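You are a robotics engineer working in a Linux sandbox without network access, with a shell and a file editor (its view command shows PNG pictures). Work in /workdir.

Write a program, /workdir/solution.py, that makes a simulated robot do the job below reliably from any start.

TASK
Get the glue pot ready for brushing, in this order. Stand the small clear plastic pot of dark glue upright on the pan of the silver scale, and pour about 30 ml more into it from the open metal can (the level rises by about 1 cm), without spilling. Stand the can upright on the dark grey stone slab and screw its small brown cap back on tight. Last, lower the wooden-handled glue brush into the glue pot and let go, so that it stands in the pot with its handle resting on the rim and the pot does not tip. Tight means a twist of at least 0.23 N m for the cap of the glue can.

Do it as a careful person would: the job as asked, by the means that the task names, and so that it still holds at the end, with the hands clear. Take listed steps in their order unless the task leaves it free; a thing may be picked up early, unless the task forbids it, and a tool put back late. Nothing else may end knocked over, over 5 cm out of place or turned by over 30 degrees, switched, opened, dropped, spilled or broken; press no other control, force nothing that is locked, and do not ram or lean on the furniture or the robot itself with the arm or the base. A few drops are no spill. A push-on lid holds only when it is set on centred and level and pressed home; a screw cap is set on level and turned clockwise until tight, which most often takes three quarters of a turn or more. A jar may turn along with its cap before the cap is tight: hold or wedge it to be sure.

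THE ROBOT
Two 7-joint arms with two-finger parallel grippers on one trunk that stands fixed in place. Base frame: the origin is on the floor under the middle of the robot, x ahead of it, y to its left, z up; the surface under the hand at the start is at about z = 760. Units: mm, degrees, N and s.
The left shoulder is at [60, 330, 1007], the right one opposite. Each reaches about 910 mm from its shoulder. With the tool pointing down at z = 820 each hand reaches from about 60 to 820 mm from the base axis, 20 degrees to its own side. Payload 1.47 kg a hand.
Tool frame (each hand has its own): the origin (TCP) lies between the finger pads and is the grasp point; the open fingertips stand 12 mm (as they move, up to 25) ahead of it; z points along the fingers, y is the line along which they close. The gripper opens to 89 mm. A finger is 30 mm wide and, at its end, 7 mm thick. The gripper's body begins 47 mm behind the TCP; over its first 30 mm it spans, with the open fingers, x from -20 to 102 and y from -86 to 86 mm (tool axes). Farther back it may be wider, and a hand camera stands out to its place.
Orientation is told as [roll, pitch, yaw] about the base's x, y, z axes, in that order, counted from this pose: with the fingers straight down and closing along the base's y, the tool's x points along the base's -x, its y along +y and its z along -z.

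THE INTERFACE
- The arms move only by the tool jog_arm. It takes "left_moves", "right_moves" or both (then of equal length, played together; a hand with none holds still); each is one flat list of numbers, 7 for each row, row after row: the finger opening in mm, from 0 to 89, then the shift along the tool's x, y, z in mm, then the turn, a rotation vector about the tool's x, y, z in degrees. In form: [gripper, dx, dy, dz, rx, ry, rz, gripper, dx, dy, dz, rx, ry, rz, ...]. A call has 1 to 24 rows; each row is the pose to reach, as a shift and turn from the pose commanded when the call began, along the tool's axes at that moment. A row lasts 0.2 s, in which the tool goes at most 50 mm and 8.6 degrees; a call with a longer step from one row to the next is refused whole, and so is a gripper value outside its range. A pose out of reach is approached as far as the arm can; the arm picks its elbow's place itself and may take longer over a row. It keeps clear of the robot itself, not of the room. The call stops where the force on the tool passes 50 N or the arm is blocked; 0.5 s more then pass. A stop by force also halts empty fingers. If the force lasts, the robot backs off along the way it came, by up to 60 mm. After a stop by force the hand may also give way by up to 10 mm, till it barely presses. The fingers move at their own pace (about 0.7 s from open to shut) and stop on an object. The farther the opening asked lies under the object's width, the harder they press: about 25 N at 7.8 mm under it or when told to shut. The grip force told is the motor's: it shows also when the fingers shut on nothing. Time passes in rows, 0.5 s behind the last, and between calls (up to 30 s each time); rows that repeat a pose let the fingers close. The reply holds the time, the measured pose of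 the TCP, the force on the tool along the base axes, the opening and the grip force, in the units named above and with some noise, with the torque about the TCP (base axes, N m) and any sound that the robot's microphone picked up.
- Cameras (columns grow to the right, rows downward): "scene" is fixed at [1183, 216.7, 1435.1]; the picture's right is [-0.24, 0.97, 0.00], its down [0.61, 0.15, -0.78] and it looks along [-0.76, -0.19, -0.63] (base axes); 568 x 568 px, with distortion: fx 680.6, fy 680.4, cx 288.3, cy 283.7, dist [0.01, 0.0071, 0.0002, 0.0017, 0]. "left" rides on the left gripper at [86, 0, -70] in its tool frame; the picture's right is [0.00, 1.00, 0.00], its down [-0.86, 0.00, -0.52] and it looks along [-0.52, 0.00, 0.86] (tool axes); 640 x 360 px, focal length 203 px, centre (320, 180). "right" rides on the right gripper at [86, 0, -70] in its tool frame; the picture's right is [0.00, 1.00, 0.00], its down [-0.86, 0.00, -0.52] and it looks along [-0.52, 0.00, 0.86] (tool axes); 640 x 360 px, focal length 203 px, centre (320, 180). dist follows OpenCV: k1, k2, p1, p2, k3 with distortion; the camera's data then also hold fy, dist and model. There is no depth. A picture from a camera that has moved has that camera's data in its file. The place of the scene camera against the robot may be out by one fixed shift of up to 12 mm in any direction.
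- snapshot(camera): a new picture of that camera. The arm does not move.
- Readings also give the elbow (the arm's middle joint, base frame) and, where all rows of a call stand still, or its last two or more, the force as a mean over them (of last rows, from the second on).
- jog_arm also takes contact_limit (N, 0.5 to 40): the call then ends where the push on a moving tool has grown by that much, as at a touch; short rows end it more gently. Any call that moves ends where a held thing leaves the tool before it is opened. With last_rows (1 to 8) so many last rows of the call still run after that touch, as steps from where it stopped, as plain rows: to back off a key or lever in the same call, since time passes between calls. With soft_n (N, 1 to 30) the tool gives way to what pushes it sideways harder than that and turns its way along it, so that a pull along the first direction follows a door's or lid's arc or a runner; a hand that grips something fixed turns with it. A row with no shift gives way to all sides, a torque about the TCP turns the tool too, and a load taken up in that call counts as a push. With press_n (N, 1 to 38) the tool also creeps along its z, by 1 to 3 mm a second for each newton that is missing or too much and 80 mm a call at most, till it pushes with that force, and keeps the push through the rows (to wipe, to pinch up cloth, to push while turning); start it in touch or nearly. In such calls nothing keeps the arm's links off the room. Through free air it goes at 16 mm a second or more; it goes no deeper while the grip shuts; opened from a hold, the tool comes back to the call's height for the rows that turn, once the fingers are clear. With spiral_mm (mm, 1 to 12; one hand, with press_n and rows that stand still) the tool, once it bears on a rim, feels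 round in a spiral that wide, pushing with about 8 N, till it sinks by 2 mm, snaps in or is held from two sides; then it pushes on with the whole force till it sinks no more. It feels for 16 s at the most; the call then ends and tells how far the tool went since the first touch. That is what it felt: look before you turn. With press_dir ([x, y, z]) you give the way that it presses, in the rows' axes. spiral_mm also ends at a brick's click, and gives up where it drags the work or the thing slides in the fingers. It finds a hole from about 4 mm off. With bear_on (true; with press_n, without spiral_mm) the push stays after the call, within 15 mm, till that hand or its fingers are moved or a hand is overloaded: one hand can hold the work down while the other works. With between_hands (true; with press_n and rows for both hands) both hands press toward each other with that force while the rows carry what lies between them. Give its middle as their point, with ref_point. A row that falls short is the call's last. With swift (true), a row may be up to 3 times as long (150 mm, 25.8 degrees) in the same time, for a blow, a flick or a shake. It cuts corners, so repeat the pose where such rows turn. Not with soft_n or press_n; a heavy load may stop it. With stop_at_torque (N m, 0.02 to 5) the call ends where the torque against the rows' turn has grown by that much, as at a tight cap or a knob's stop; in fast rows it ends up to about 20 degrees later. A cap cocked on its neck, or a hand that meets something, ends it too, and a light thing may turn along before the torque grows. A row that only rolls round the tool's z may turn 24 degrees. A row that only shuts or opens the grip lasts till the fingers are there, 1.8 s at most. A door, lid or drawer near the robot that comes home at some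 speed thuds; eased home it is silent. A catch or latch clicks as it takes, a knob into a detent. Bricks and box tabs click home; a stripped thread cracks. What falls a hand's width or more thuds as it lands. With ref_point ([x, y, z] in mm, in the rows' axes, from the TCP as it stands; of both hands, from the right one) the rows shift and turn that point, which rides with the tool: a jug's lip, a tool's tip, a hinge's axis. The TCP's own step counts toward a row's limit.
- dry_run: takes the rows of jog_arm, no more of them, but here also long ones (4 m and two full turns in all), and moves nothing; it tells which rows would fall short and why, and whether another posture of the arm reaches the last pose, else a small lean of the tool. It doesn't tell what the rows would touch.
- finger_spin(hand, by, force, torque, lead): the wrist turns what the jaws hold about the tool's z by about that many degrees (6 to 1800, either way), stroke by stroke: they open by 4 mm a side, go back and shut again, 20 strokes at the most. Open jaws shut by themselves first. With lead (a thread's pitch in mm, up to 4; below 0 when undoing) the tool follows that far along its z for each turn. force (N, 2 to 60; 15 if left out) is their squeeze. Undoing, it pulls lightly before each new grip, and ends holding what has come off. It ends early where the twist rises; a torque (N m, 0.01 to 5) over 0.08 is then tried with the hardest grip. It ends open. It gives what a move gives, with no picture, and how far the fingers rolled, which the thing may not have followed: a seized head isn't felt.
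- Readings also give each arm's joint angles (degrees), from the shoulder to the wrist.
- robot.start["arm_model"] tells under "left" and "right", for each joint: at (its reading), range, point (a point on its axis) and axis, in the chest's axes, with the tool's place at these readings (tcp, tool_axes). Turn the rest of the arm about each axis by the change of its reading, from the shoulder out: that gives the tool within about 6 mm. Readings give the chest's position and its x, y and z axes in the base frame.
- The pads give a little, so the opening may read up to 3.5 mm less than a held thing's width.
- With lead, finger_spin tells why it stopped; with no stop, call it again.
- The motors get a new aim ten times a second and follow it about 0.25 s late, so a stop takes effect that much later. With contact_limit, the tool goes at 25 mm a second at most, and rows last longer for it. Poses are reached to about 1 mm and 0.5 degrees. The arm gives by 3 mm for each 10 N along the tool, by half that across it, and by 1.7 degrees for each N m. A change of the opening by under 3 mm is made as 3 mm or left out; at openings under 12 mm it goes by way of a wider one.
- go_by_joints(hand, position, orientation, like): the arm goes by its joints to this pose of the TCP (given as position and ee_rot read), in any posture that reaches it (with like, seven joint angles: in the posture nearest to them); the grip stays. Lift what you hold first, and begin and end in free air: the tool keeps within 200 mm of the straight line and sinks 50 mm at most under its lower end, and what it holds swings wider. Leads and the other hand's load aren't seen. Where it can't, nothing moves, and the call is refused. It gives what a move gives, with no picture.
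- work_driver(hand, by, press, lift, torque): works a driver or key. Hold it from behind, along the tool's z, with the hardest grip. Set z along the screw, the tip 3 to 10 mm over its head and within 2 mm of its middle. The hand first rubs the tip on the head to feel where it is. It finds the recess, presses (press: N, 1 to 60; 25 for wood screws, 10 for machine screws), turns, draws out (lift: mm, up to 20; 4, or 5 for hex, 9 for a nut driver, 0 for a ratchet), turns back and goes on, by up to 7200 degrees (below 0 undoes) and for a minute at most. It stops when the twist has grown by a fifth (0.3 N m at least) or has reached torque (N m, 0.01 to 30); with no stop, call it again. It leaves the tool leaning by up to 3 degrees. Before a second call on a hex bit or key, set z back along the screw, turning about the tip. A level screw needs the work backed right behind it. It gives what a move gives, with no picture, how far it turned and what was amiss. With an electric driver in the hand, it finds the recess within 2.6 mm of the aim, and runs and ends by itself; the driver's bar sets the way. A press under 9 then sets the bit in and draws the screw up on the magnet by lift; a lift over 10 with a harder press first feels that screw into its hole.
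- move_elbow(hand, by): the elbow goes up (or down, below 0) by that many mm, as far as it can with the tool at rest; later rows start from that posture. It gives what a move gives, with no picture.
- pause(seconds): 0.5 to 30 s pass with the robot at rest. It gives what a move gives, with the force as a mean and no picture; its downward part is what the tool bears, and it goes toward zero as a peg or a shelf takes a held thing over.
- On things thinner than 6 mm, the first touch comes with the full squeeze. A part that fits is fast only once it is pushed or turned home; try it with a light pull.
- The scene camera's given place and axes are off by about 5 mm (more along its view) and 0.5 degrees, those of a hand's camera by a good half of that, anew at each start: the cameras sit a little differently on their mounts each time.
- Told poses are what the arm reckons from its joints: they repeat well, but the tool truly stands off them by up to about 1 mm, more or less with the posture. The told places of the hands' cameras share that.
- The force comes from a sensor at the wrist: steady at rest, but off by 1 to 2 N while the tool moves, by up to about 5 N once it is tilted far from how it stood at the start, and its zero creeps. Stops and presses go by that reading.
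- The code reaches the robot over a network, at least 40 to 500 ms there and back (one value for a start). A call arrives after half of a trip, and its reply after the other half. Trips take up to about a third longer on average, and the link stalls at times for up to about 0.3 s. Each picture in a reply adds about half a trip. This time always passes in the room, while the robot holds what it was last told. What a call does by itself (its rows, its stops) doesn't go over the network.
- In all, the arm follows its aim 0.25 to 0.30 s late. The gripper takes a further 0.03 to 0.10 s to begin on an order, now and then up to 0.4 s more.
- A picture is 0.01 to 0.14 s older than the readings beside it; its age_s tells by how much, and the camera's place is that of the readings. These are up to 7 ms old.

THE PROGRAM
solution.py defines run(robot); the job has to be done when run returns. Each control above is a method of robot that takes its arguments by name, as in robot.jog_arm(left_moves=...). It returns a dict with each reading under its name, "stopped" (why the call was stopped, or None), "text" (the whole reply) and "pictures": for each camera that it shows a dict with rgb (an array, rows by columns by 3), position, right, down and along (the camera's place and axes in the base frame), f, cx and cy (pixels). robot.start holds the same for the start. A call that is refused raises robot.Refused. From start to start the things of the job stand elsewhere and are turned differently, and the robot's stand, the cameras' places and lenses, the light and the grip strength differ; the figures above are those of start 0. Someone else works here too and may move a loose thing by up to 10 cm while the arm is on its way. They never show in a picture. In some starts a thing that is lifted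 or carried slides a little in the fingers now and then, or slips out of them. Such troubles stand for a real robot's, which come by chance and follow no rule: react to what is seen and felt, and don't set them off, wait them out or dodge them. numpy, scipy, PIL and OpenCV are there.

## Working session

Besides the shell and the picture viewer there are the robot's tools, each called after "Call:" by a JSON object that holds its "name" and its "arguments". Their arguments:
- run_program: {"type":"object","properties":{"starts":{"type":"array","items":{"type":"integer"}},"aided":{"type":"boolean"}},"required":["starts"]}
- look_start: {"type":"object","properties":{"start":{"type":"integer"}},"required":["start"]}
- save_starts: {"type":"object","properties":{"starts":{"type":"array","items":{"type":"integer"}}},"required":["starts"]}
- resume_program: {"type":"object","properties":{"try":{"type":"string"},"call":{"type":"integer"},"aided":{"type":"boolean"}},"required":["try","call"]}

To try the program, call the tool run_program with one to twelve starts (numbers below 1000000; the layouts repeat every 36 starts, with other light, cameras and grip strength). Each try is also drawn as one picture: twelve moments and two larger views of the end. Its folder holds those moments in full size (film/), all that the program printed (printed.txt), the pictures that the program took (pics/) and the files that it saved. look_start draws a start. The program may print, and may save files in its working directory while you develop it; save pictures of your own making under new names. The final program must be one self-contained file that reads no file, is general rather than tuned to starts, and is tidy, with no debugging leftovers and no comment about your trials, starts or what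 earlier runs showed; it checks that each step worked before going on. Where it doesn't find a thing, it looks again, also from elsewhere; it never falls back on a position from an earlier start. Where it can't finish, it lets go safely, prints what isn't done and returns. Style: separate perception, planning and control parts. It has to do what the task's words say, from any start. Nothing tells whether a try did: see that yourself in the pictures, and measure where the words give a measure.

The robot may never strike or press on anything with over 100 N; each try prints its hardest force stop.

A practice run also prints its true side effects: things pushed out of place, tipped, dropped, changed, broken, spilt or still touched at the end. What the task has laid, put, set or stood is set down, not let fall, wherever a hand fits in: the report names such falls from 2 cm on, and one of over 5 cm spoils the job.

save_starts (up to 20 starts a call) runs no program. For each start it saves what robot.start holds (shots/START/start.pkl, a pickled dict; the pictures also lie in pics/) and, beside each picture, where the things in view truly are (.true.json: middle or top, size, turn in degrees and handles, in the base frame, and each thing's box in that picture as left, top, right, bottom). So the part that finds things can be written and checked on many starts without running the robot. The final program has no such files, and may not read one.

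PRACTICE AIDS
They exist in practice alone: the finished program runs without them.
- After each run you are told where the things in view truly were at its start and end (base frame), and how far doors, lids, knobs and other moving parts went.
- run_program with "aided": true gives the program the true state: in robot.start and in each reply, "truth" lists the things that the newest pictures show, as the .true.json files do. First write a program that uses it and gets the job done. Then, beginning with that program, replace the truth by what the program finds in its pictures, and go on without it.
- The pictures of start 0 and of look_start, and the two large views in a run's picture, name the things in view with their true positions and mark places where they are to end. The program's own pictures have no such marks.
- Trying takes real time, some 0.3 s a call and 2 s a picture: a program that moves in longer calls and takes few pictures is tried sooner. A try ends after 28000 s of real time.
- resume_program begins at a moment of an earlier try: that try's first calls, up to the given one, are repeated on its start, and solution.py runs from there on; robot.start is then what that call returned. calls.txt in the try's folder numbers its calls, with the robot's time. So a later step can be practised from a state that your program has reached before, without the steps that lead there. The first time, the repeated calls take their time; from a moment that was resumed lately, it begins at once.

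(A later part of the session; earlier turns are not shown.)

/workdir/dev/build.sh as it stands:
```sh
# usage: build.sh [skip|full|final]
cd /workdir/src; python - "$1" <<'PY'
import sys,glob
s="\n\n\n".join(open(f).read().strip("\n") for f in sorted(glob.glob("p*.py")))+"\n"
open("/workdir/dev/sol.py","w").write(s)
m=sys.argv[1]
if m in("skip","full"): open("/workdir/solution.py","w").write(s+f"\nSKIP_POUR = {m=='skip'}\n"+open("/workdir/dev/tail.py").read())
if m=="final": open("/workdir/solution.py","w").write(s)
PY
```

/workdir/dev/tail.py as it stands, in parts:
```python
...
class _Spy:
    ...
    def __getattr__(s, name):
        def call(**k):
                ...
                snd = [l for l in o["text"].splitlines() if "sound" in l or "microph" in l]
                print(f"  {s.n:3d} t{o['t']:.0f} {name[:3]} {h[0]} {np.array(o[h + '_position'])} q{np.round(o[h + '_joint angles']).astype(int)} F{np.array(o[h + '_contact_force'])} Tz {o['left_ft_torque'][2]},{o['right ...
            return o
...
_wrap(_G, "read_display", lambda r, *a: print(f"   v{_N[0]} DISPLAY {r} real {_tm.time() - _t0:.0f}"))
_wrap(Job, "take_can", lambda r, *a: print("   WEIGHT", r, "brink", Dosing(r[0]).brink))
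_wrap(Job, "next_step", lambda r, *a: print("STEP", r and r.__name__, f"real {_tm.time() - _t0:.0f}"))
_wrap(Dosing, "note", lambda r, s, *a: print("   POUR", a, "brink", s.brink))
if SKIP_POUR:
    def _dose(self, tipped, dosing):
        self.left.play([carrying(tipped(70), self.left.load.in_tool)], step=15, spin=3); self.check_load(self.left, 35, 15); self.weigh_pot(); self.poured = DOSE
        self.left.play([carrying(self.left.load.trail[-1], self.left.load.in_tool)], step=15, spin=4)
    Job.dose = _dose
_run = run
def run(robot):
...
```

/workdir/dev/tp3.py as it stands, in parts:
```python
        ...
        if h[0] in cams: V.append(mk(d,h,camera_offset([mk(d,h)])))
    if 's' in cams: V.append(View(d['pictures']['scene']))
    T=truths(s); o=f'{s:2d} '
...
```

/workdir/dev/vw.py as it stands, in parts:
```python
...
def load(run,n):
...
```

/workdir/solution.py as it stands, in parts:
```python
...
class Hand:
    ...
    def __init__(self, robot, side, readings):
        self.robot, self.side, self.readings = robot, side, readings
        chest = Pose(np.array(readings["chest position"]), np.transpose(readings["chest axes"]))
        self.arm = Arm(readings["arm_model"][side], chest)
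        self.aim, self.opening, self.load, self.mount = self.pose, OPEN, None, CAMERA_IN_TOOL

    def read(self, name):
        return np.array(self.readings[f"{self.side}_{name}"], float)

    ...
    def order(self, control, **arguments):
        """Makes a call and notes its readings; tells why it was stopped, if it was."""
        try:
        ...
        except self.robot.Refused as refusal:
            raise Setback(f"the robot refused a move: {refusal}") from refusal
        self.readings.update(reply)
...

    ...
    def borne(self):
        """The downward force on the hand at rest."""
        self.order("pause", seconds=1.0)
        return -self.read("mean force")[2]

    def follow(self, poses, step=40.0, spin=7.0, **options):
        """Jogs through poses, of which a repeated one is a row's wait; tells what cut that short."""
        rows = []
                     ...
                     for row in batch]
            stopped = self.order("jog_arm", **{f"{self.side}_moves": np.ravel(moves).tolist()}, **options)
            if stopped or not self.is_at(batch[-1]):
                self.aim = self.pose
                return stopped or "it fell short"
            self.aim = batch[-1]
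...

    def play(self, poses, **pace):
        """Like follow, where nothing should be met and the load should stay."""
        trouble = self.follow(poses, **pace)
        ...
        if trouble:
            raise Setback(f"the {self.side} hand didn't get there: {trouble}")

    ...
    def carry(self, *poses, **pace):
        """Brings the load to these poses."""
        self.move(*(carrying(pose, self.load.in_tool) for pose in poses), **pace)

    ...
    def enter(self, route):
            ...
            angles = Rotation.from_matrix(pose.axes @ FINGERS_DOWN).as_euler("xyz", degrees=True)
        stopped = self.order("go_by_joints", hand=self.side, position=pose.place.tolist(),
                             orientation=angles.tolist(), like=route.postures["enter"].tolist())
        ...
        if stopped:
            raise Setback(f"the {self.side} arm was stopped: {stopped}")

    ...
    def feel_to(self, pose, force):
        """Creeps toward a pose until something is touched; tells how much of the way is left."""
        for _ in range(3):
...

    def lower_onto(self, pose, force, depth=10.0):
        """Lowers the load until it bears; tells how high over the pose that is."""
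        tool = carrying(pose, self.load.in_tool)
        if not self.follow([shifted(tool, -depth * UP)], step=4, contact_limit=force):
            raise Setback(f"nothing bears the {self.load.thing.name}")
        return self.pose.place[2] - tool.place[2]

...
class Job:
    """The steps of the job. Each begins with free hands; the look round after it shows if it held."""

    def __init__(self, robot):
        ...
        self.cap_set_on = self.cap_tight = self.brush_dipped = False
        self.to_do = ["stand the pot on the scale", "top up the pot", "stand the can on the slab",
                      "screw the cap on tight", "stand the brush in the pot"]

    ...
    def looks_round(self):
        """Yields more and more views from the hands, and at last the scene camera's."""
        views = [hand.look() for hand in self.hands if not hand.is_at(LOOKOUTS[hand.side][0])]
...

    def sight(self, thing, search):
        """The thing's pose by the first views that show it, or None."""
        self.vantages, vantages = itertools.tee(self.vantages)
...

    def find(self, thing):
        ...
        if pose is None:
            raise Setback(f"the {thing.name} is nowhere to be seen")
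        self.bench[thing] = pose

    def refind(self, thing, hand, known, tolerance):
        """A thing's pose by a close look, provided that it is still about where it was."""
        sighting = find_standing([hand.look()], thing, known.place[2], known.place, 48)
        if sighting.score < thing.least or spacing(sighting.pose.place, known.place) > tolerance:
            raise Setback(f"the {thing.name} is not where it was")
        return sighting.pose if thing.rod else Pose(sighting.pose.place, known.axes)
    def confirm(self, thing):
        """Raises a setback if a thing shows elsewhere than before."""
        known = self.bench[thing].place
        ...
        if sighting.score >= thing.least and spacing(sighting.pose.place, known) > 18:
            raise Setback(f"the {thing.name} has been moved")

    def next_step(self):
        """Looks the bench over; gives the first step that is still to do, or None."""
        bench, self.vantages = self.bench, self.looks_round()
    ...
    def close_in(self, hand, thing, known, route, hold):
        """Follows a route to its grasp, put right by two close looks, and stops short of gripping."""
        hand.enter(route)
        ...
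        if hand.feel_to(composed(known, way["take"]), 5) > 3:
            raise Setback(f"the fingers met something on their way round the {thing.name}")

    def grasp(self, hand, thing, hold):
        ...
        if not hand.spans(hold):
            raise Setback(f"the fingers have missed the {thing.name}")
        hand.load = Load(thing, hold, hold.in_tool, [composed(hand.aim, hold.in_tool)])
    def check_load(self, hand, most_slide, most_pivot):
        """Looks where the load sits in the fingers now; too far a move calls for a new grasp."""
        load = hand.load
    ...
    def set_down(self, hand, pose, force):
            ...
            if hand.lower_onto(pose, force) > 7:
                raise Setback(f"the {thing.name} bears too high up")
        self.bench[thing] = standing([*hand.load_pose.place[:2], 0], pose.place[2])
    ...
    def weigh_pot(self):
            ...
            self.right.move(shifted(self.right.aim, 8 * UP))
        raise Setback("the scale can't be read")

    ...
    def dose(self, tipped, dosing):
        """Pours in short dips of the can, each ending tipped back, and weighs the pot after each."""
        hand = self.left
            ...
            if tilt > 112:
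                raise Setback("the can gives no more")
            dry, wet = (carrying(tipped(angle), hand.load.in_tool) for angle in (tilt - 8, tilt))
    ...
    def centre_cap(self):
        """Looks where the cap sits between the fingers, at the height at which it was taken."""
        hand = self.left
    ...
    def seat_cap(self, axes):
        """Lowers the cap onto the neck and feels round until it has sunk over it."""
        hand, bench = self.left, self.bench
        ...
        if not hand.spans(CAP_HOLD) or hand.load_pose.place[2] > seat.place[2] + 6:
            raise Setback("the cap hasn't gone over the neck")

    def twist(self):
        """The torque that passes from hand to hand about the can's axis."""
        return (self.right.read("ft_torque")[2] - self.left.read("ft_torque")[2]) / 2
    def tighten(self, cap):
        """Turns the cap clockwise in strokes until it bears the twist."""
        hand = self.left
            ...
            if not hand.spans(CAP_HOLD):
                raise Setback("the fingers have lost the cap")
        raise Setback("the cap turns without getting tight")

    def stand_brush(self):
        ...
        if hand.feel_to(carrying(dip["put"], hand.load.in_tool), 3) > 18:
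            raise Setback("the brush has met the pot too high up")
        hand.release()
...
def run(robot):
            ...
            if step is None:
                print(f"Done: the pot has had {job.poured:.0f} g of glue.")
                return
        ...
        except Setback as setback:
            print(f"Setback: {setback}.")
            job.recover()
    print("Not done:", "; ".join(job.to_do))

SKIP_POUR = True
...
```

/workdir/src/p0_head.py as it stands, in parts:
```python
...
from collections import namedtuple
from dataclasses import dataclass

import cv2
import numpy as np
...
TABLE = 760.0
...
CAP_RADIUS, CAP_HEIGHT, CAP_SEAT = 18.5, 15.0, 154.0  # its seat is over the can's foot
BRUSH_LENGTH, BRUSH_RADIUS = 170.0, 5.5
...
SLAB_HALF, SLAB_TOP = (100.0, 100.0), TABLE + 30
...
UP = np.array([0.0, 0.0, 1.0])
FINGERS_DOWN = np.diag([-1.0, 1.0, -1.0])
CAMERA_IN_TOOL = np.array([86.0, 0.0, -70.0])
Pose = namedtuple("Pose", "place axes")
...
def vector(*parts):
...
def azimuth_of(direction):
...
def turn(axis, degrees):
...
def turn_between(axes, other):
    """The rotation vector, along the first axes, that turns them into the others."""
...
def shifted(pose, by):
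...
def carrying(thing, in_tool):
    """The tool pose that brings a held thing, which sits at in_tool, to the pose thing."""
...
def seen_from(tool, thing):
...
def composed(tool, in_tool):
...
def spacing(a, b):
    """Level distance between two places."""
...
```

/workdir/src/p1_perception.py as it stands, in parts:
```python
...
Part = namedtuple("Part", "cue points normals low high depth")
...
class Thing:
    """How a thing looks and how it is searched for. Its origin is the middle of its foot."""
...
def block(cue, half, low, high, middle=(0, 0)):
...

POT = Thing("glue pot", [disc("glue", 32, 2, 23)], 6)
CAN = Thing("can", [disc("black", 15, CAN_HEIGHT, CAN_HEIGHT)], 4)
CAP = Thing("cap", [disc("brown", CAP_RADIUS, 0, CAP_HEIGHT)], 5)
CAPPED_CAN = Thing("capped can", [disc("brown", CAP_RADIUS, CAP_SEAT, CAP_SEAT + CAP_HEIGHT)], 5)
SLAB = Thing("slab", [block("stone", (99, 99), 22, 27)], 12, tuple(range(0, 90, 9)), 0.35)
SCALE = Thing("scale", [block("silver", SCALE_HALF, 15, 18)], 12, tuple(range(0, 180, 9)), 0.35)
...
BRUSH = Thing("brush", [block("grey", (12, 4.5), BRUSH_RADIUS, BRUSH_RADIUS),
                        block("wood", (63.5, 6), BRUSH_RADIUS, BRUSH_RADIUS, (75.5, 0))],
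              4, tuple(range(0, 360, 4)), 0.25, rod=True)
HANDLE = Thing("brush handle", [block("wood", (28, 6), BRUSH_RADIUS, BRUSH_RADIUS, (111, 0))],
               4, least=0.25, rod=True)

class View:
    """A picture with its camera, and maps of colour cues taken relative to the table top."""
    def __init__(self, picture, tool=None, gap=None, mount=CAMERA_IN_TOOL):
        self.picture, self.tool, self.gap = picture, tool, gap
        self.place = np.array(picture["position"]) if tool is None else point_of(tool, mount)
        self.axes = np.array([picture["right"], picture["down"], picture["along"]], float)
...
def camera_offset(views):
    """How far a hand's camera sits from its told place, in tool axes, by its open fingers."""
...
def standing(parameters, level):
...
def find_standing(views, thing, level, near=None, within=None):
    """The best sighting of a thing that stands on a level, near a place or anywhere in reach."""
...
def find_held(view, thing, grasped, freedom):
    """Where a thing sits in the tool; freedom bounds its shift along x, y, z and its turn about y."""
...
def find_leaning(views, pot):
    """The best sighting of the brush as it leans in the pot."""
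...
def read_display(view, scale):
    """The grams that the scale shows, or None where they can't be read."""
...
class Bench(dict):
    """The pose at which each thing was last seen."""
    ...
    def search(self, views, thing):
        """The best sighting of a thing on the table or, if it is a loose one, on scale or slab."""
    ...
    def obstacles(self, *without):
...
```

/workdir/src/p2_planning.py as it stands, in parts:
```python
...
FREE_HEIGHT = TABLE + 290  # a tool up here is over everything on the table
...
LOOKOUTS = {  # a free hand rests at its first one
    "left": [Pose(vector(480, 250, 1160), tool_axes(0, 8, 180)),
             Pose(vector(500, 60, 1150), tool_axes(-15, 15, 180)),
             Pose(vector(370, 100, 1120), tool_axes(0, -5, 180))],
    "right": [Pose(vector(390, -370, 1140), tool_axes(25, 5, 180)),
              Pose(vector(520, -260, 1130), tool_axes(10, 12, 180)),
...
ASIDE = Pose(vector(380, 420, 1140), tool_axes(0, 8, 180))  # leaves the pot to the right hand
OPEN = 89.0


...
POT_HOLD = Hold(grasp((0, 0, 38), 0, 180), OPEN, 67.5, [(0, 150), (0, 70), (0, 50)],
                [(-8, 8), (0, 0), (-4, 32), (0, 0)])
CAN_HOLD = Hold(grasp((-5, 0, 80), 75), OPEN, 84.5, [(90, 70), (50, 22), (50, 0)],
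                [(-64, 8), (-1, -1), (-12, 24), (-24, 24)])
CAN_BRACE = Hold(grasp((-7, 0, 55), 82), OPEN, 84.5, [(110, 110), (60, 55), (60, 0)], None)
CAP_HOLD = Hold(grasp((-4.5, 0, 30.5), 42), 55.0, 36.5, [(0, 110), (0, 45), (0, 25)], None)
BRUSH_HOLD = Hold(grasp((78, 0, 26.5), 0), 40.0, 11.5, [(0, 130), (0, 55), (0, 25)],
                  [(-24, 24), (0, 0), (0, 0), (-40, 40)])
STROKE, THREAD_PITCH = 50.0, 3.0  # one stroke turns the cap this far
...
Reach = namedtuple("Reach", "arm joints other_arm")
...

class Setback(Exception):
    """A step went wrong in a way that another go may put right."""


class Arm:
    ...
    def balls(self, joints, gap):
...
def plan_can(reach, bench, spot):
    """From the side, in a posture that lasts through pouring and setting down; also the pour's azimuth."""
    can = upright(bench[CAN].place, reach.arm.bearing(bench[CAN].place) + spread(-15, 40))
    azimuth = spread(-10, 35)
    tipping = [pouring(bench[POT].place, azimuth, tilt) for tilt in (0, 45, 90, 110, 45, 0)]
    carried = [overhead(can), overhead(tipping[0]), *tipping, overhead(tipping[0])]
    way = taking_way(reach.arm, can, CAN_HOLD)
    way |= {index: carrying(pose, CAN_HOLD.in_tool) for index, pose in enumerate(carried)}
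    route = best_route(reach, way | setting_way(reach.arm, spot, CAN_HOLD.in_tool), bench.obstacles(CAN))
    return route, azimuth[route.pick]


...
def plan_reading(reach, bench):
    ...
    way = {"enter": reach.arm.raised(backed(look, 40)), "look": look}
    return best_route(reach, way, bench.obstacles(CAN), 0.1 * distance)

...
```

```bash
cd /workdir; cp -r src src_v015; python - <<'E'
p='src/p1_perception.py'; s=open(p).read()
s=s.replace('''POT = Thing("glue pot"''','''def rod_end(cue, at, outward):
    normals = np.tile([outward, 0.0], (3, 1))
    return Part(cue, vector(at, [-2, 0, 2]), normals, BRUSH_RADIUS, BRUSH_RADIUS, 12)


POT = Thing("glue pot"''')
s=s.replace('''HANDLE = Thing("brush handle", [block("wood", (28, 6), BRUSH_RADIUS, BRUSH_RADIUS, (111, 0))],
               4, least=0.25, rod=True)''','''HANDLE = Thing("brush handle", [block("wood", (42, 6), BRUSH_RADIUS, BRUSH_RADIUS, (97, 0))],
               4, least=0.25, rod=True)
HELD_BRUSH = Thing("brush", [rod_end("wood", 139, 1), rod_end("brown", 12, -1)], 4, least=0.1, rod=True)''')
open(p,'w').write(s)

p='src/p0_head.py'; s=open(p).read()
s=s.replace("from dataclasses import dataclass\n","from dataclasses import dataclass\nfrom functools import partial\n")
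open(p,'w').write(s)

p='src/p2_planning.py'; s=open(p).read()
s=s.replace("OPEN = 89.0\n","OPEN, NARROW = 89.0, 14.0\n")
s=s.replace("[(-8, 8), (0, 0), (-4, 32), (0, 0)])","[(0, 0), (0, 0), (-4, 32), (0, 0)])")
s=s.replace('''    azimuth = spread(-10, 35)
    tipping = [pouring(bench[POT].place, azimuth, tilt) for tilt in (0, 45, 90, 110, 45, 0)]
    carried = [overhead(can), overhead(tipping[0]), *tipping, overhead(tipping[0])]
    way = taking_way(reach.arm, can, CAN_HOLD)
    way |= {index: carrying(pose, CAN_HOLD.in_tool) for index, pose in enumerate(carried)}
    route = best_route(reach, way | setting_way(reach.arm, spot, CAN_HOLD.in_tool), bench.obstacles(CAN))
    return route, azimuth[route.pick]
''','''    azimuth = spread(-15, 25)
    tipping = [pouring(bench[POT].place, azimuth, tilt) for tilt in (0, 45, 75, 110, 45, 0)]
    by_pot = dict(enumerate([overhead(tipping[0]), *tipping, overhead(tipping[0])]))
    way = taking_way(reach.arm, can, CAN_HOLD)
    way |= {name: carrying(pose, CAN_HOLD.in_tool) for name, pose in ({"lift": overhead(can)} | by_pot).items()}
    way |= setting_way(reach.arm, spot, CAN_HOLD.in_tool)
    route = best_route(reach, way, bench.obstacles(CAN), 0.3 * np.abs(azimuth))
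    return route, Pour(azimuth[route.pick], [route.postures[name] for name in by_pot])
''')
s=s.replace('''"""From the side, in a posture that lasts through pouring and setting down; also the pour's azimuth."""''','''"""From the side, in a posture that lasts through pouring and setting down."""''')
s=s.replace('''

class Setback(Exception):''','''Pour = namedtuple("Pour", "azimuth postures")
"""Where the fingers point while pouring, and the postures that the arm goes through."""


class Setback(Exception):''')
s=s.replace("    return best_route(reach, way, bench.obstacles(CAN), 0.1 * distance)","    return best_route(reach, way, bench.obstacles(CAN), 0.1 * distance, gap=NARROW)")
open(p,'w').write(s)
E
cat > src/p3_control.py <<'E'
# ======================================================================================
# Control
# ======================================================================================

DOSE, DOSE_TOLERANCE = 31.0, 3.0  # grams
TIGHT, TWIST_LIMIT = 0.28, 0.33  # N m
MOST_SETBACKS = 10
STEPS = ("stand the pot on the scale", "top up the pot", "stand the can on the slab",
         "screw the cap on tight", "stand the brush in the pot")

EMPTY = Pose(np.zeros(3), np.eye(3))
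Load = namedtuple("Load", "thing hold")
Leg = namedtuple("Leg", "hand undo")
"""Something that a hand has done, and the call that takes it back."""


class Hand:
    """One arm with its gripper and camera. It notes its legs on a trail that both hands share."""

    def __init__(self, robot, side, readings, trail):
        self.robot, self.side, self.readings, self.trail = robot, side, readings, trail
        chest = Pose(np.array(readings["chest position"]), np.transpose(readings["chest axes"]))
        self.arm = Arm(readings["arm_model"][side], chest)
        self.aim, self.opening, self.mount = self.pose, OPEN, CAMERA_IN_TOOL
        self.load, self.in_tool = None, EMPTY

    def read(self, name):
        return np.array(self.readings[f"{self.side}_{name}"], float)

    @property
    def pose(self):
        turned = Rotation.from_euler("xyz", self.read("ee_rot"), degrees=True).as_matrix()
        return Pose(self.read("position"), turned @ FINGERS_DOWN)

    @property
    def load_pose(self):
        return composed(self.pose, self.in_tool)

    def is_at(self, pose):
        return (np.linalg.norm(self.pose.place - pose.place) < 4
                and np.linalg.norm(turn_between(self.pose.axes, pose.axes)) < 3)

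    def spans(self, hold):
        return abs(self.read("finger_gap") - hold.width) < 3.5

    def order(self, control, **arguments):
        """Makes a call and notes its readings; tells why it was stopped, if it was."""
        try:
            reply = getattr(self.robot, control)(**arguments)
        except self.robot.Refused as refusal:
            raise Setback(f"the robot refused a move: {refusal}") from refusal
        self.readings.update(reply)
        return reply["stopped"]

    def note(self, undo, *arguments):
        self.trail.append(Leg(self, partial(undo, *arguments)))

    def look(self):
        picture = self.robot.snapshot(camera=self.side)["pictures"][self.side]
        return View(picture, self.pose, self.read("finger_gap"), self.mount)

    def calibrate_camera(self):
        self.mount = self.mount + camera_offset([self.look()])

    def borne(self):
        """The downward force on the hand at rest."""
        self.order("pause", seconds=1.0)
        return -self.read("mean force")[2]

    # ---- moving ----

    def go_by_joints(self, route):
        """Goes to the first pose of a route, in the posture planned for it."""
        pose = route.way["enter"]
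        with warnings.catch_warnings():
            warnings.simplefilter("ignore")  # at gimbal lock any of the angles' solutions will do
            angles = Rotation.from_matrix(pose.axes @ FINGERS_DOWN).as_euler("xyz", degrees=True)
        stopped = self.order("go_by_joints", hand=self.side, position=pose.place.tolist(),
                             orientation=angles.tolist(), like=route.postures["enter"].tolist())
        self.aim = self.pose
        if stopped:
            raise Setback(f"the {self.side} arm was stopped: {stopped}")

    def enter(self, route, opening):
        self.note(self.grip, OPEN)
        self.go_by_joints(route)
        self.grip(opening)

    def follow(self, poses, step=40.0, spin=7.0, **options):
        """Jogs through poses, of which a repeated one is a row's wait; tells what cut that short."""
        rows = []
        for begin, end in zip([self.aim, *poses], poses):
            shift, twist = end.place - begin.place, turn_between(begin.axes, end.axes)
            count = int(max(np.linalg.norm(shift) / step, np.linalg.norm(twist) / spin) - 1e-6) + 1
            rows += [Pose(begin.place + share * shift, begin.axes @ turn(twist, share))
                     for share in np.arange(1, count + 1) / count]
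        while rows:
            batch, rows = rows[:24], rows[24:]
            moves = [[self.opening, *seen_from(self.aim, row).place, *turn_between(self.aim.axes, row.axes)]
                     for row in batch]
            stopped = self.order("jog_arm", **{f"{self.side}_moves": np.ravel(moves).tolist()}, **options)
            if stopped or not self.is_at(batch[-1]):
                self.aim = self.pose
                return stopped or "it fell short"
            self.aim = batch[-1]
        return None

    def play(self, poses, **pace):
        """Like follow, where nothing should be met and the load should stay."""
        trouble = self.follow(poses, **pace)
        if self.load and not self.spans(self.load.hold):
            name = self.load.thing.name
            self.unload()
            raise Setback(f"the {name} has left the fingers")
        if trouble:
            raise Setback(f"the {self.side} hand didn't get there: {trouble}")

    def note_pose(self):
        self.note(self.go_back, composed(self.aim, self.in_tool))

    def go_back(self, pose):
        self.play([carrying(pose, self.in_tool)], step=20 if self.load else 30, spin=4)

    def move(self, *poses, **pace):
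        for pose in poses:
            self.note_pose()
            self.play([pose], **pace)

    def carry(self, *poses, **pace):
        """Brings the load to these poses."""
        self.move(*(carrying(pose, self.in_tool) for pose in poses), **pace)

    def settle(self, pose):
        """Goes to a pose in free air, and then makes up for what the reading shows is left."""
        self.follow([pose])
        self.aim = self.pose
        if np.linalg.norm(self.aim.place - pose.place) > 1.5:
            self.play([pose])

    def feel_to(self, pose, force):
        """Creeps toward a pose until something is touched; tells how much of the way is left."""
        self.note_pose()
        for _ in range(3):
            before = self.pose.place
            if not self.follow([pose], step=5, contact_limit=force):
                break
            if np.linalg.norm(self.pose.place - before) < 2:
                break
        return np.linalg.norm(self.pose.place - pose.place)

    def lower_onto(self, pose, force, depth=10.0):
        """Lowers the load until it bears; tells how high over the pose that is."""
        tool = carrying(pose, self.in_tool)
        if not self.follow([shifted(tool, -depth * UP)], step=4, contact_limit=force):
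            raise Setback(f"nothing bears the {self.load.thing.name}")
        return self.pose.place[2] - tool.place[2]

    # ---- holding ----

    def grip(self, opening):
        if opening != self.opening:
            self.opening = opening
            self.follow([self.aim])

    def shut_on(self, thing, hold):
        self.note(self.grip, hold.opening)
        self.grip(0.0)
        if not self.spans(hold):
            raise Setback(f"the fingers have missed the {thing.name}")

    def grasp(self, thing, hold, lift):
        self.shut_on(thing, hold)
        self.load, self.in_tool = Load(thing, hold), hold.in_tool
        self.note(self.put_back)
        self.play([shifted(self.aim, lift * UP)], step=10)

    def check_load(self, most_slide, most_pivot):
        """Looks where the load sits in the fingers now; too far a move calls for a new grasp."""
        thing, hold = self.load
        sighting = find_held(self.look(), thing, hold.in_tool, hold.freedom)
        if sighting.score < thing.least:
            raise Setback(f"the {thing.name} doesn't show in the fingers")
        self.in_tool = sighting.pose
        slide = seen_from(sighting.pose, EMPTY).place - seen_from(hold.in_tool, EMPTY).place
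        pivot = turn_between(hold.in_tool.axes, sighting.pose.axes)
        if np.linalg.norm(slide) > most_slide or np.linalg.norm(pivot) > most_pivot:
            raise Setback(f"the {thing.name} has moved in the fingers")

    def unload(self):
        """The load is to stay where it is: the hand's way back now is to let go and draw out."""
        self.trail[:] = [leg for leg in self.trail if leg.hand is not self]
        self.note(self.leave, self.load.hold.opening)
        self.load, self.in_tool = None, EMPTY

    def put_back(self):
        drop = self.load_pose.place[2] - TABLE + 10
        self.follow([shifted(self.aim, -drop * UP)], step=4, contact_limit=4)
        self.unload()

    def leave(self, opening):
        self.grip(opening)
        if self.pose.place[2] < FREE_HEIGHT - 5:
            for pose in leaving_way(self.arm, self.aim).values():
                self.go_back(pose)
        self.grip(OPEN)


class Job:
    """The steps of the job. Each begins with free hands; the look round after it shows if it held."""

    def __init__(self, robot):
        self.robot, self.bench, self.trail = robot, Bench(), []
        readings = dict(robot.start)
        self.hands = self.left, self.right = [Hand(robot, side, readings, self.trail) for side in LOOKOUTS]
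        self.vantages = iter(())
        self.tare, self.poured = None, 0.0
        self.cap_set_on = self.cap_tight = self.brush_dipped = False
        self.to_do = list(STEPS)

    # ---- keeping the arms apart ----

    def reach(self, hand, *later_postures):
        """What a hand has to plan with; the other arm is to go through the later postures."""
        other = self.right if hand is self.left else self.left
        postures = np.array([other.read("joint angles"), *later_postures])
        centres, radii = other.arm.balls(postures, other.read("finger_gap"))
        return Reach(hand.arm, hand.read("joint angles"), (np.vstack(centres), np.tile(radii, len(postures))))

    def park(self, hand, pose):
        if not hand.is_at(pose):
            hand.go_by_joints(plan_rest(self.reach(hand), self.bench, pose))

    def back_out(self, legs_to_keep=0):
        """Takes back the legs of both hands, the last one first; a hand that is free goes to rest."""
        while len(self.trail) > legs_to_keep:
            hand, undo = self.trail.pop()
            undo()
            if not any(leg.hand is hand for leg in self.trail):
                self.park(hand, LOOKOUTS[hand.side][0])

    def clear_hands(self):
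        """Backs out all the way, whatever goes wrong on it; what is still held is put back."""
        while self.trail:
            try:
                self.back_out()
            except Setback as setback:
                print(f"While clearing the hands: {setback}.")

    # ---- keeping track of the bench ----

    def looks_round(self):
        """Yields more and more views from the hands, and at last the scene camera's."""
        views = [hand.look() for hand in self.hands if not hand.is_at(LOOKOUTS[hand.side][0])]
        for lookouts in zip(*LOOKOUTS.values()):
            for hand, lookout in zip(self.hands, lookouts):
                self.park(hand, lookout)
            views = views + [hand.look() for hand in self.hands]
            yield views
        yield [View(self.robot.snapshot(camera="scene")["pictures"]["scene"])]

    def sight(self, thing, search):
        """The thing's pose by the first views that show it, or None."""
        self.vantages, vantages = itertools.tee(self.vantages)
        for views in vantages:
            sighting = search(views)
            if sighting.score >= thing.least:
                return sighting.pose
        return None

    def find(self, thing):
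        pose = self.sight(thing, lambda views: self.bench.search(views, thing))
        if pose is None:
            raise Setback(f"the {thing.name} is nowhere to be seen")
        self.bench[thing] = pose

    def refind(self, thing, hand, known, tolerance):
        """A thing's pose by a close look, provided that it is still about where it was."""
        sighting = find_standing([hand.look()], thing, known.place[2], known.place, 48)
        if sighting.score < thing.least or spacing(sighting.pose.place, known.place) > tolerance:
            raise Setback(f"the {thing.name} is not where it was")
        return sighting.pose if thing.rod else Pose(sighting.pose.place, known.axes)

    def confirm(self, thing):
        """Raises a setback if a thing shows elsewhere than before."""
        known = self.bench[thing].place
        sighting = find_standing([hand.look() for hand in self.hands], thing, known[2], known, 120)
        if sighting.score >= thing.least and spacing(sighting.pose.place, known) > 18:
            raise Setback(f"the {thing.name} has been moved")

    def next_step(self):
        """Looks the bench over; gives the first step that is still to do, or None."""
        bench, self.vantages = self.bench, self.looks_round()
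        for thing in (SCALE, SLAB, POT):
            self.find(thing)
        if self.cap_set_on:
            capped = self.sight(CAPPED_CAN, lambda views: find_standing(
                views, CAPPED_CAN, SLAB_TOP, bench[CAN].place, 40))
            self.cap_set_on = capped is not None
            bench[CAN] = capped or bench[CAN]
        if not self.cap_set_on:
            self.find(CAN)
        if self.brush_dipped:
            self.brush_dipped = self.sight(HANDLE, lambda views: find_leaning(views, bench[POT])) is not None
        done = [bench.pot_on_pan, self.poured >= DOSE - DOSE_TOLERANCE, bench.can_on_slab,
                self.cap_set_on and self.cap_tight, self.brush_dipped]
        self.to_do = [name for name, is_done in zip(STEPS, done) if not is_done]
        steps = [self.stand_pot, self.top_up, self.stand_can, self.cap_can, self.stand_brush]
        return next((step for step, is_done in zip(steps, done) if not is_done), None)

    # ---- taking and leaving things ----

    def close_in(self, hand, thing, known, route, hold):
        """Follows a route to its grasp, put right by two close looks, and stops short of gripping."""
        hand.enter(route, hold.opening)
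        way = {name: seen_from(known, pose) for name, pose in route.way.items()}
        for name, tolerance in (("far", 25), ("near", 10)):
            hand.move(composed(known, way[name]))
            known = self.refind(thing, hand, known, tolerance)
        hand.move(composed(known, way["poised"]))
        if hand.feel_to(composed(known, way["take"]), 5) > 3:
            raise Setback(f"the fingers met something on their way round the {thing.name}")

    def set_down(self, hand, pose, force):
        """Stands the load on its place, and leaves it there only if it bears at the right height."""
        thing = hand.load.thing
        hand.carry(shifted(pose, 14 * UP), step=15)
        hand.note_pose()
        if hand.lower_onto(pose, force) > 7:
            hand.check_load(60, 12)
            if hand.lower_onto(pose, force) > 7:
                raise Setback(f"the {thing.name} bears too high up")
        self.bench[thing] = standing([*hand.load_pose.place[:2], 0], pose.place[2])
        hand.unload()

    # ---- the pot ----

    def stand_pot(self):
        hand, bench = self.left, self.bench
        route = plan_pot(self.reach(hand), bench)
        self.close_in(hand, POT, bench[POT], route, POT_HOLD)
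        hand.grasp(POT, POT_HOLD, (route.way["lift"].place - route.way["take"].place)[2])
        hand.check_load(12, 1)
        self.confirm(SCALE)
        hand.move(route.way["over"], step=20, spin=5)
        self.set_down(hand, composed(route.way["put"], POT_HOLD.in_tool), 3)

    # ---- the can ----

    def take_can(self):
        """Lifts the can over the pot's height; gives its weight and the plan for pouring."""
        hand, bench = self.left, self.bench
        route, pour = plan_can(self.reach(hand), bench, can_spot(bench, self.left.arm, self.right.arm))
        self.close_in(hand, CAN, bench[CAN], route, CAN_HOLD)
        unloaded, lifted = hand.borne(), overhead(composed(hand.aim, CAN_HOLD.in_tool))
        hand.grasp(CAN, CAN_HOLD, 30)
        hand.check_load(20, 10)
        weight = hand.borne() - unloaded
        hand.carry(lifted, step=20)
        hand.check_load(20, 10)
        return weight, pour

    def weigh_pot(self):
        for _ in range(3):
            grams = read_display(self.right.look(), self.bench[SCALE])
            if grams is not None:
                return grams
            self.right.play([shifted(self.right.aim, [0, -4, 4])])
        raise Setback("the scale can't be read")

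    def top_up(self):
        hand, bench = self.left, self.bench
        weight, pour = self.take_can()
        dosing, tipped = Dosing(weight), partial(pouring, bench[POT].place, pour.azimuth)
        self.confirm(POT)
        hand.carry(overhead(tipped(0)), step=25, spin=4)
        hand.check_load(25, 10)
        legs_to_pot = len(self.trail)
        reading = plan_reading(self.reach(self.right, *pour.postures), bench)
        self.right.enter(reading, NARROW)
        self.right.move(reading.way["look"])
        if self.tare is None:
            self.tare = self.weigh_pot()
        hand.carry(*(tipped(tilt) for tilt in (0, 30, 45, 60)), step=15, spin=3)
        hand.check_load(30, 15)
        self.refind(POT, self.right, bench[POT], 12)
        self.dose(tipped, dosing)
        self.back_out(legs_to_pot)
        self.put_can_on_slab()

    def dose(self, tipped, dosing):
        """Pours in short dips of the can, each ending tipped back, and weighs the pot after each."""
        hand = self.left
        hand.note_pose()
        self.poured = self.weigh_pot() - self.tare
        while self.poured < DOSE - DOSE_TOLERANCE:
            tilt, rows = dosing.next_pour(DOSE - self.poured)
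            if tilt > 112:
                raise Setback("the can gives no more")
            dry, wet = (carrying(tipped(angle), hand.in_tool) for angle in (tilt - 8, tilt))
            hand.play([dry] + [wet] * (rows + 1) + [dry] * 2, step=15, spin=2.7)
            gained = self.weigh_pot() - self.tare - self.poured
            dosing.note(tilt, rows, gained)
            self.poured += gained
            hand.check_load(35, 15)

    def stand_can(self):
        self.take_can()
        self.put_can_on_slab()

    def put_can_on_slab(self):
        hand, bench = self.left, self.bench
        hand.check_load(35, 12)
        self.confirm(SLAB)
        route = plan_setting(self.reach(hand), bench, can_spot(bench, hand.arm, self.right.arm), hand.in_tool)
        put = composed(route.way["put"], hand.in_tool)
        hand.move(route.way["over"], step=25, spin=4)
        hand.check_load(60, 12)
        self.set_down(hand, put, 4)

    # ---- the cap ----

    def cap_can(self):
        hand, bench = self.left, self.bench
        self.cap_tight = False
        if self.cap_set_on:
            self.brace_can(CAPPED_CAN)
            self.close_in(hand, CAPPED_CAN, bench[CAN], plan_cap(self.reach(hand), bench, False), CAP_HOLD)
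            hand.grasp(CAP, CAP_HOLD, 0)
            self.centre_cap()
        else:
            self.find(CAP)
            self.find(BRUSH)
            route = plan_cap(self.reach(hand), bench, True)
            self.close_in(hand, CAP, bench[CAP], route, CAP_HOLD)
            hand.grasp(CAP, CAP_HOLD, 20)
            hand.move(route.way["lift"], route.way["hover"])
            bench[CAN] = self.refind(CAN, hand, bench[CAN], 15)
            self.brace_can(CAN)
            self.seat_cap(composed(route.way["begin"], CAP_HOLD.in_tool).axes)
        cap, self.cap_set_on = hand.load_pose, True
        hand.unload()
        self.tighten(cap)

    def brace_can(self, looks):
        hand, bench = self.right, self.bench
        self.close_in(hand, looks, bench[CAN], plan_brace(self.reach(hand), bench), CAN_BRACE)
        hand.shut_on(CAN, CAN_BRACE)

    def centre_cap(self):
        """Looks where the cap sits between the fingers, at the height at which it was taken."""
        hand = self.left
        hand.in_tool = seen_from(hand.pose, self.refind(CAP, hand, hand.load_pose, 9))

    def seat_cap(self, axes):
        """Lowers the cap onto the neck and feels round until it has sunk over it."""
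        hand, bench = self.left, self.bench
        self.centre_cap()
        bench[CAN] = self.refind(CAN, hand, bench[CAN], 8)
        seat = Pose(bench[CAN].place + CAP_SEAT * UP, axes)
        hand.carry(shifted(seat, 22 * UP), step=15)
        hand.note_pose()
        if hand.lower_onto(seat, 4, depth=6) > 6:
            hand.follow([hand.aim] * 3, press_n=8, spiral_mm=4, press_dir=(-UP @ hand.aim.axes).tolist())
            hand.aim = hand.pose
        if not hand.spans(CAP_HOLD) or hand.load_pose.place[2] > seat.place[2] + 6:
            raise Setback("the cap hasn't gone over the neck")

    def twist(self):
        """The torque that passes from hand to hand about the can's axis."""
        return (self.right.read("ft_torque")[2] - self.left.read("ft_torque")[2]) / 2

    def tighten(self, cap):
        """Turns the cap clockwise in strokes until it bears the twist."""
        hand = self.left
        in_tool, turned = seen_from(hand.pose, cap), 0.0

        def stroke(angles):
            return [carrying(Pose(cap.place - THREAD_PITCH * min(turned + angle, 300) / 360 * UP,
                                  turn(UP, -angle) @ cap.axes), in_tool) for angle in angles]

        slack = self.twist()
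        for _ in range(20):
            hand.follow(stroke(np.linspace(5, STROKE, 10)), stop_at_torque=TWIST_LIMIT)
            if self.twist() - slack >= TIGHT:
                self.cap_tight = True
                return
            turned -= azimuth_of(cap.axes.T @ composed(hand.pose, in_tool).axes[:, 0])
            hand.grip(CAP_HOLD.width + 12)
            hand.settle(*stroke([0]))
            slack = self.twist()
            hand.grip(0.0)
            if not hand.spans(CAP_HOLD):
                raise Setback("the fingers have lost the cap")
        raise Setback("the cap turns without getting tight")

    # ---- the brush ----

    def stand_brush(self):
        hand, bench = self.right, self.bench
        self.find(BRUSH)
        self.park(self.left, ASIDE)
        route = plan_brush(self.reach(hand), bench)
        self.close_in(hand, BRUSH, bench[BRUSH], route, BRUSH_HOLD)
        hand.grasp(HELD_BRUSH, BRUSH_HOLD, 25)
        hand.move(route.way["lift"], route.way["nearby"], step=25, spin=5)
        hand.check_load(25, 25)
        self.confirm(POT)
        way = plan_dip(self.reach(hand), bench, hand.in_tool).way
        above, rim, put = (composed(way[name], hand.in_tool) for name in ("above", "rim", "put"))
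        hand.carry(above, step=25, spin=5)
        hand.check_load(25, 25)
        hand.carry(rim, step=15)
        if hand.feel_to(carrying(put, hand.in_tool), 3) > 18:
            raise Setback("the brush has met the pot too high up")
        self.brush_dipped = True
        hand.unload()


def run(robot):
    job = Job(robot)
    for hand in job.hands:
        hand.calibrate_camera()
    for _ in range(len(STEPS) + MOST_SETBACKS):
        try:
            step = job.next_step()
            if step is None:
                print(f"Done: the pot has had {job.poured:.0f} g of glue.")
                return
            step()
        except Setback as setback:
            print(f"Setback: {setback}.")
        job.clear_hands()
    print("Not done:", "; ".join(job.to_do))
E
python - <<'E'
p='/workdir/dev/tail.py'; s=open(p).read()
i=s.index("if SKIP_POUR:"); j=s.index("_run = run")
s=s[:i]+'''if SKIP_POUR:
    def _dose(self, tipped, dosing):
        self.left.note_pose(); self.left.play([carrying(tipped(75), self.left.in_tool)], step=15, spin=3); self.left.check_load(35, 15); self.weigh_pot(); self.poured = DOSE
    Job.dose = _dose
'''+s[j:]
s=s.replace('''print("   WEIGHT", r, "brink"''','''print("   WEIGHT", r[0], "az", r[1].azimuth, "brink"''')
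open(p,'w').write(s)
E
sh dev/build.sh skip; python -c "import ast;ast.parse(open('/workdir/solution.py').read())"; cat dev/tp3.py | head -30
```

```text
from tp1 import *
def truths(s):
    T=truth(s); c=lambda k,key='centre': np.array(T[k][key])
    return {'glue pot':(c('glue pot'),0,360),'can':(c('refill can of glue'),0,360),'cap':(c('cap of the glue can'),0,360),
      'slab':(c('granite slab_top','top'),T['granite slab_top']['yaw'],90),'scale':(c('glue scale pan_top','top')-[18,0,0],0,180),'brush':(c('glue brush')-[49,0,0],0,360)}
ALL=[(POT,TABLE),(CAN,TABLE),(CAP,TABLE),(SLAB,TABLE),(SCALE,TABLE),(BRUSH,TABLE)]
if __name__=='__main__':
  cams=sys.argv[1]; S=eval(sys.argv[2]) if len(sys.argv)>2 else range(36)
  for s in S:
    d=L(f'/workdir/shots/{s}/start.pkl'); V=[]; t0=time.time()
    for h in('left','right'):
        if h[0] in cams: V.append(mk(d,h,camera_offset([mk(d,h)])))
    if 's' in cams: V.append(View(d['pictures']['scene']))
    T=truths(s); o=f'{s:2d} '
    for th,lv in ALL:
        r=find_standing(V,th,lv); c,yaw,per=T[th.name]; e=(r.pose.place-c)[:2]; dy=(azimuth_of(r.pose.axes[:,0])-yaw+per/2)%per-per/2
        bad='*' if np.abs(e).max()>12 or (len(th.turns)>1 and abs(dy)>8) else ' '
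        o+=f'{bad}{th.name[-4:]} {e[0]:5.1f},{e[1]:5.1f}'+(f',{dy:4.0f}' if len(th.turns)>1 else '')+f' {r.score:.2f}|'
    print(o,round(time.time()-t0,1),flush=True)
```

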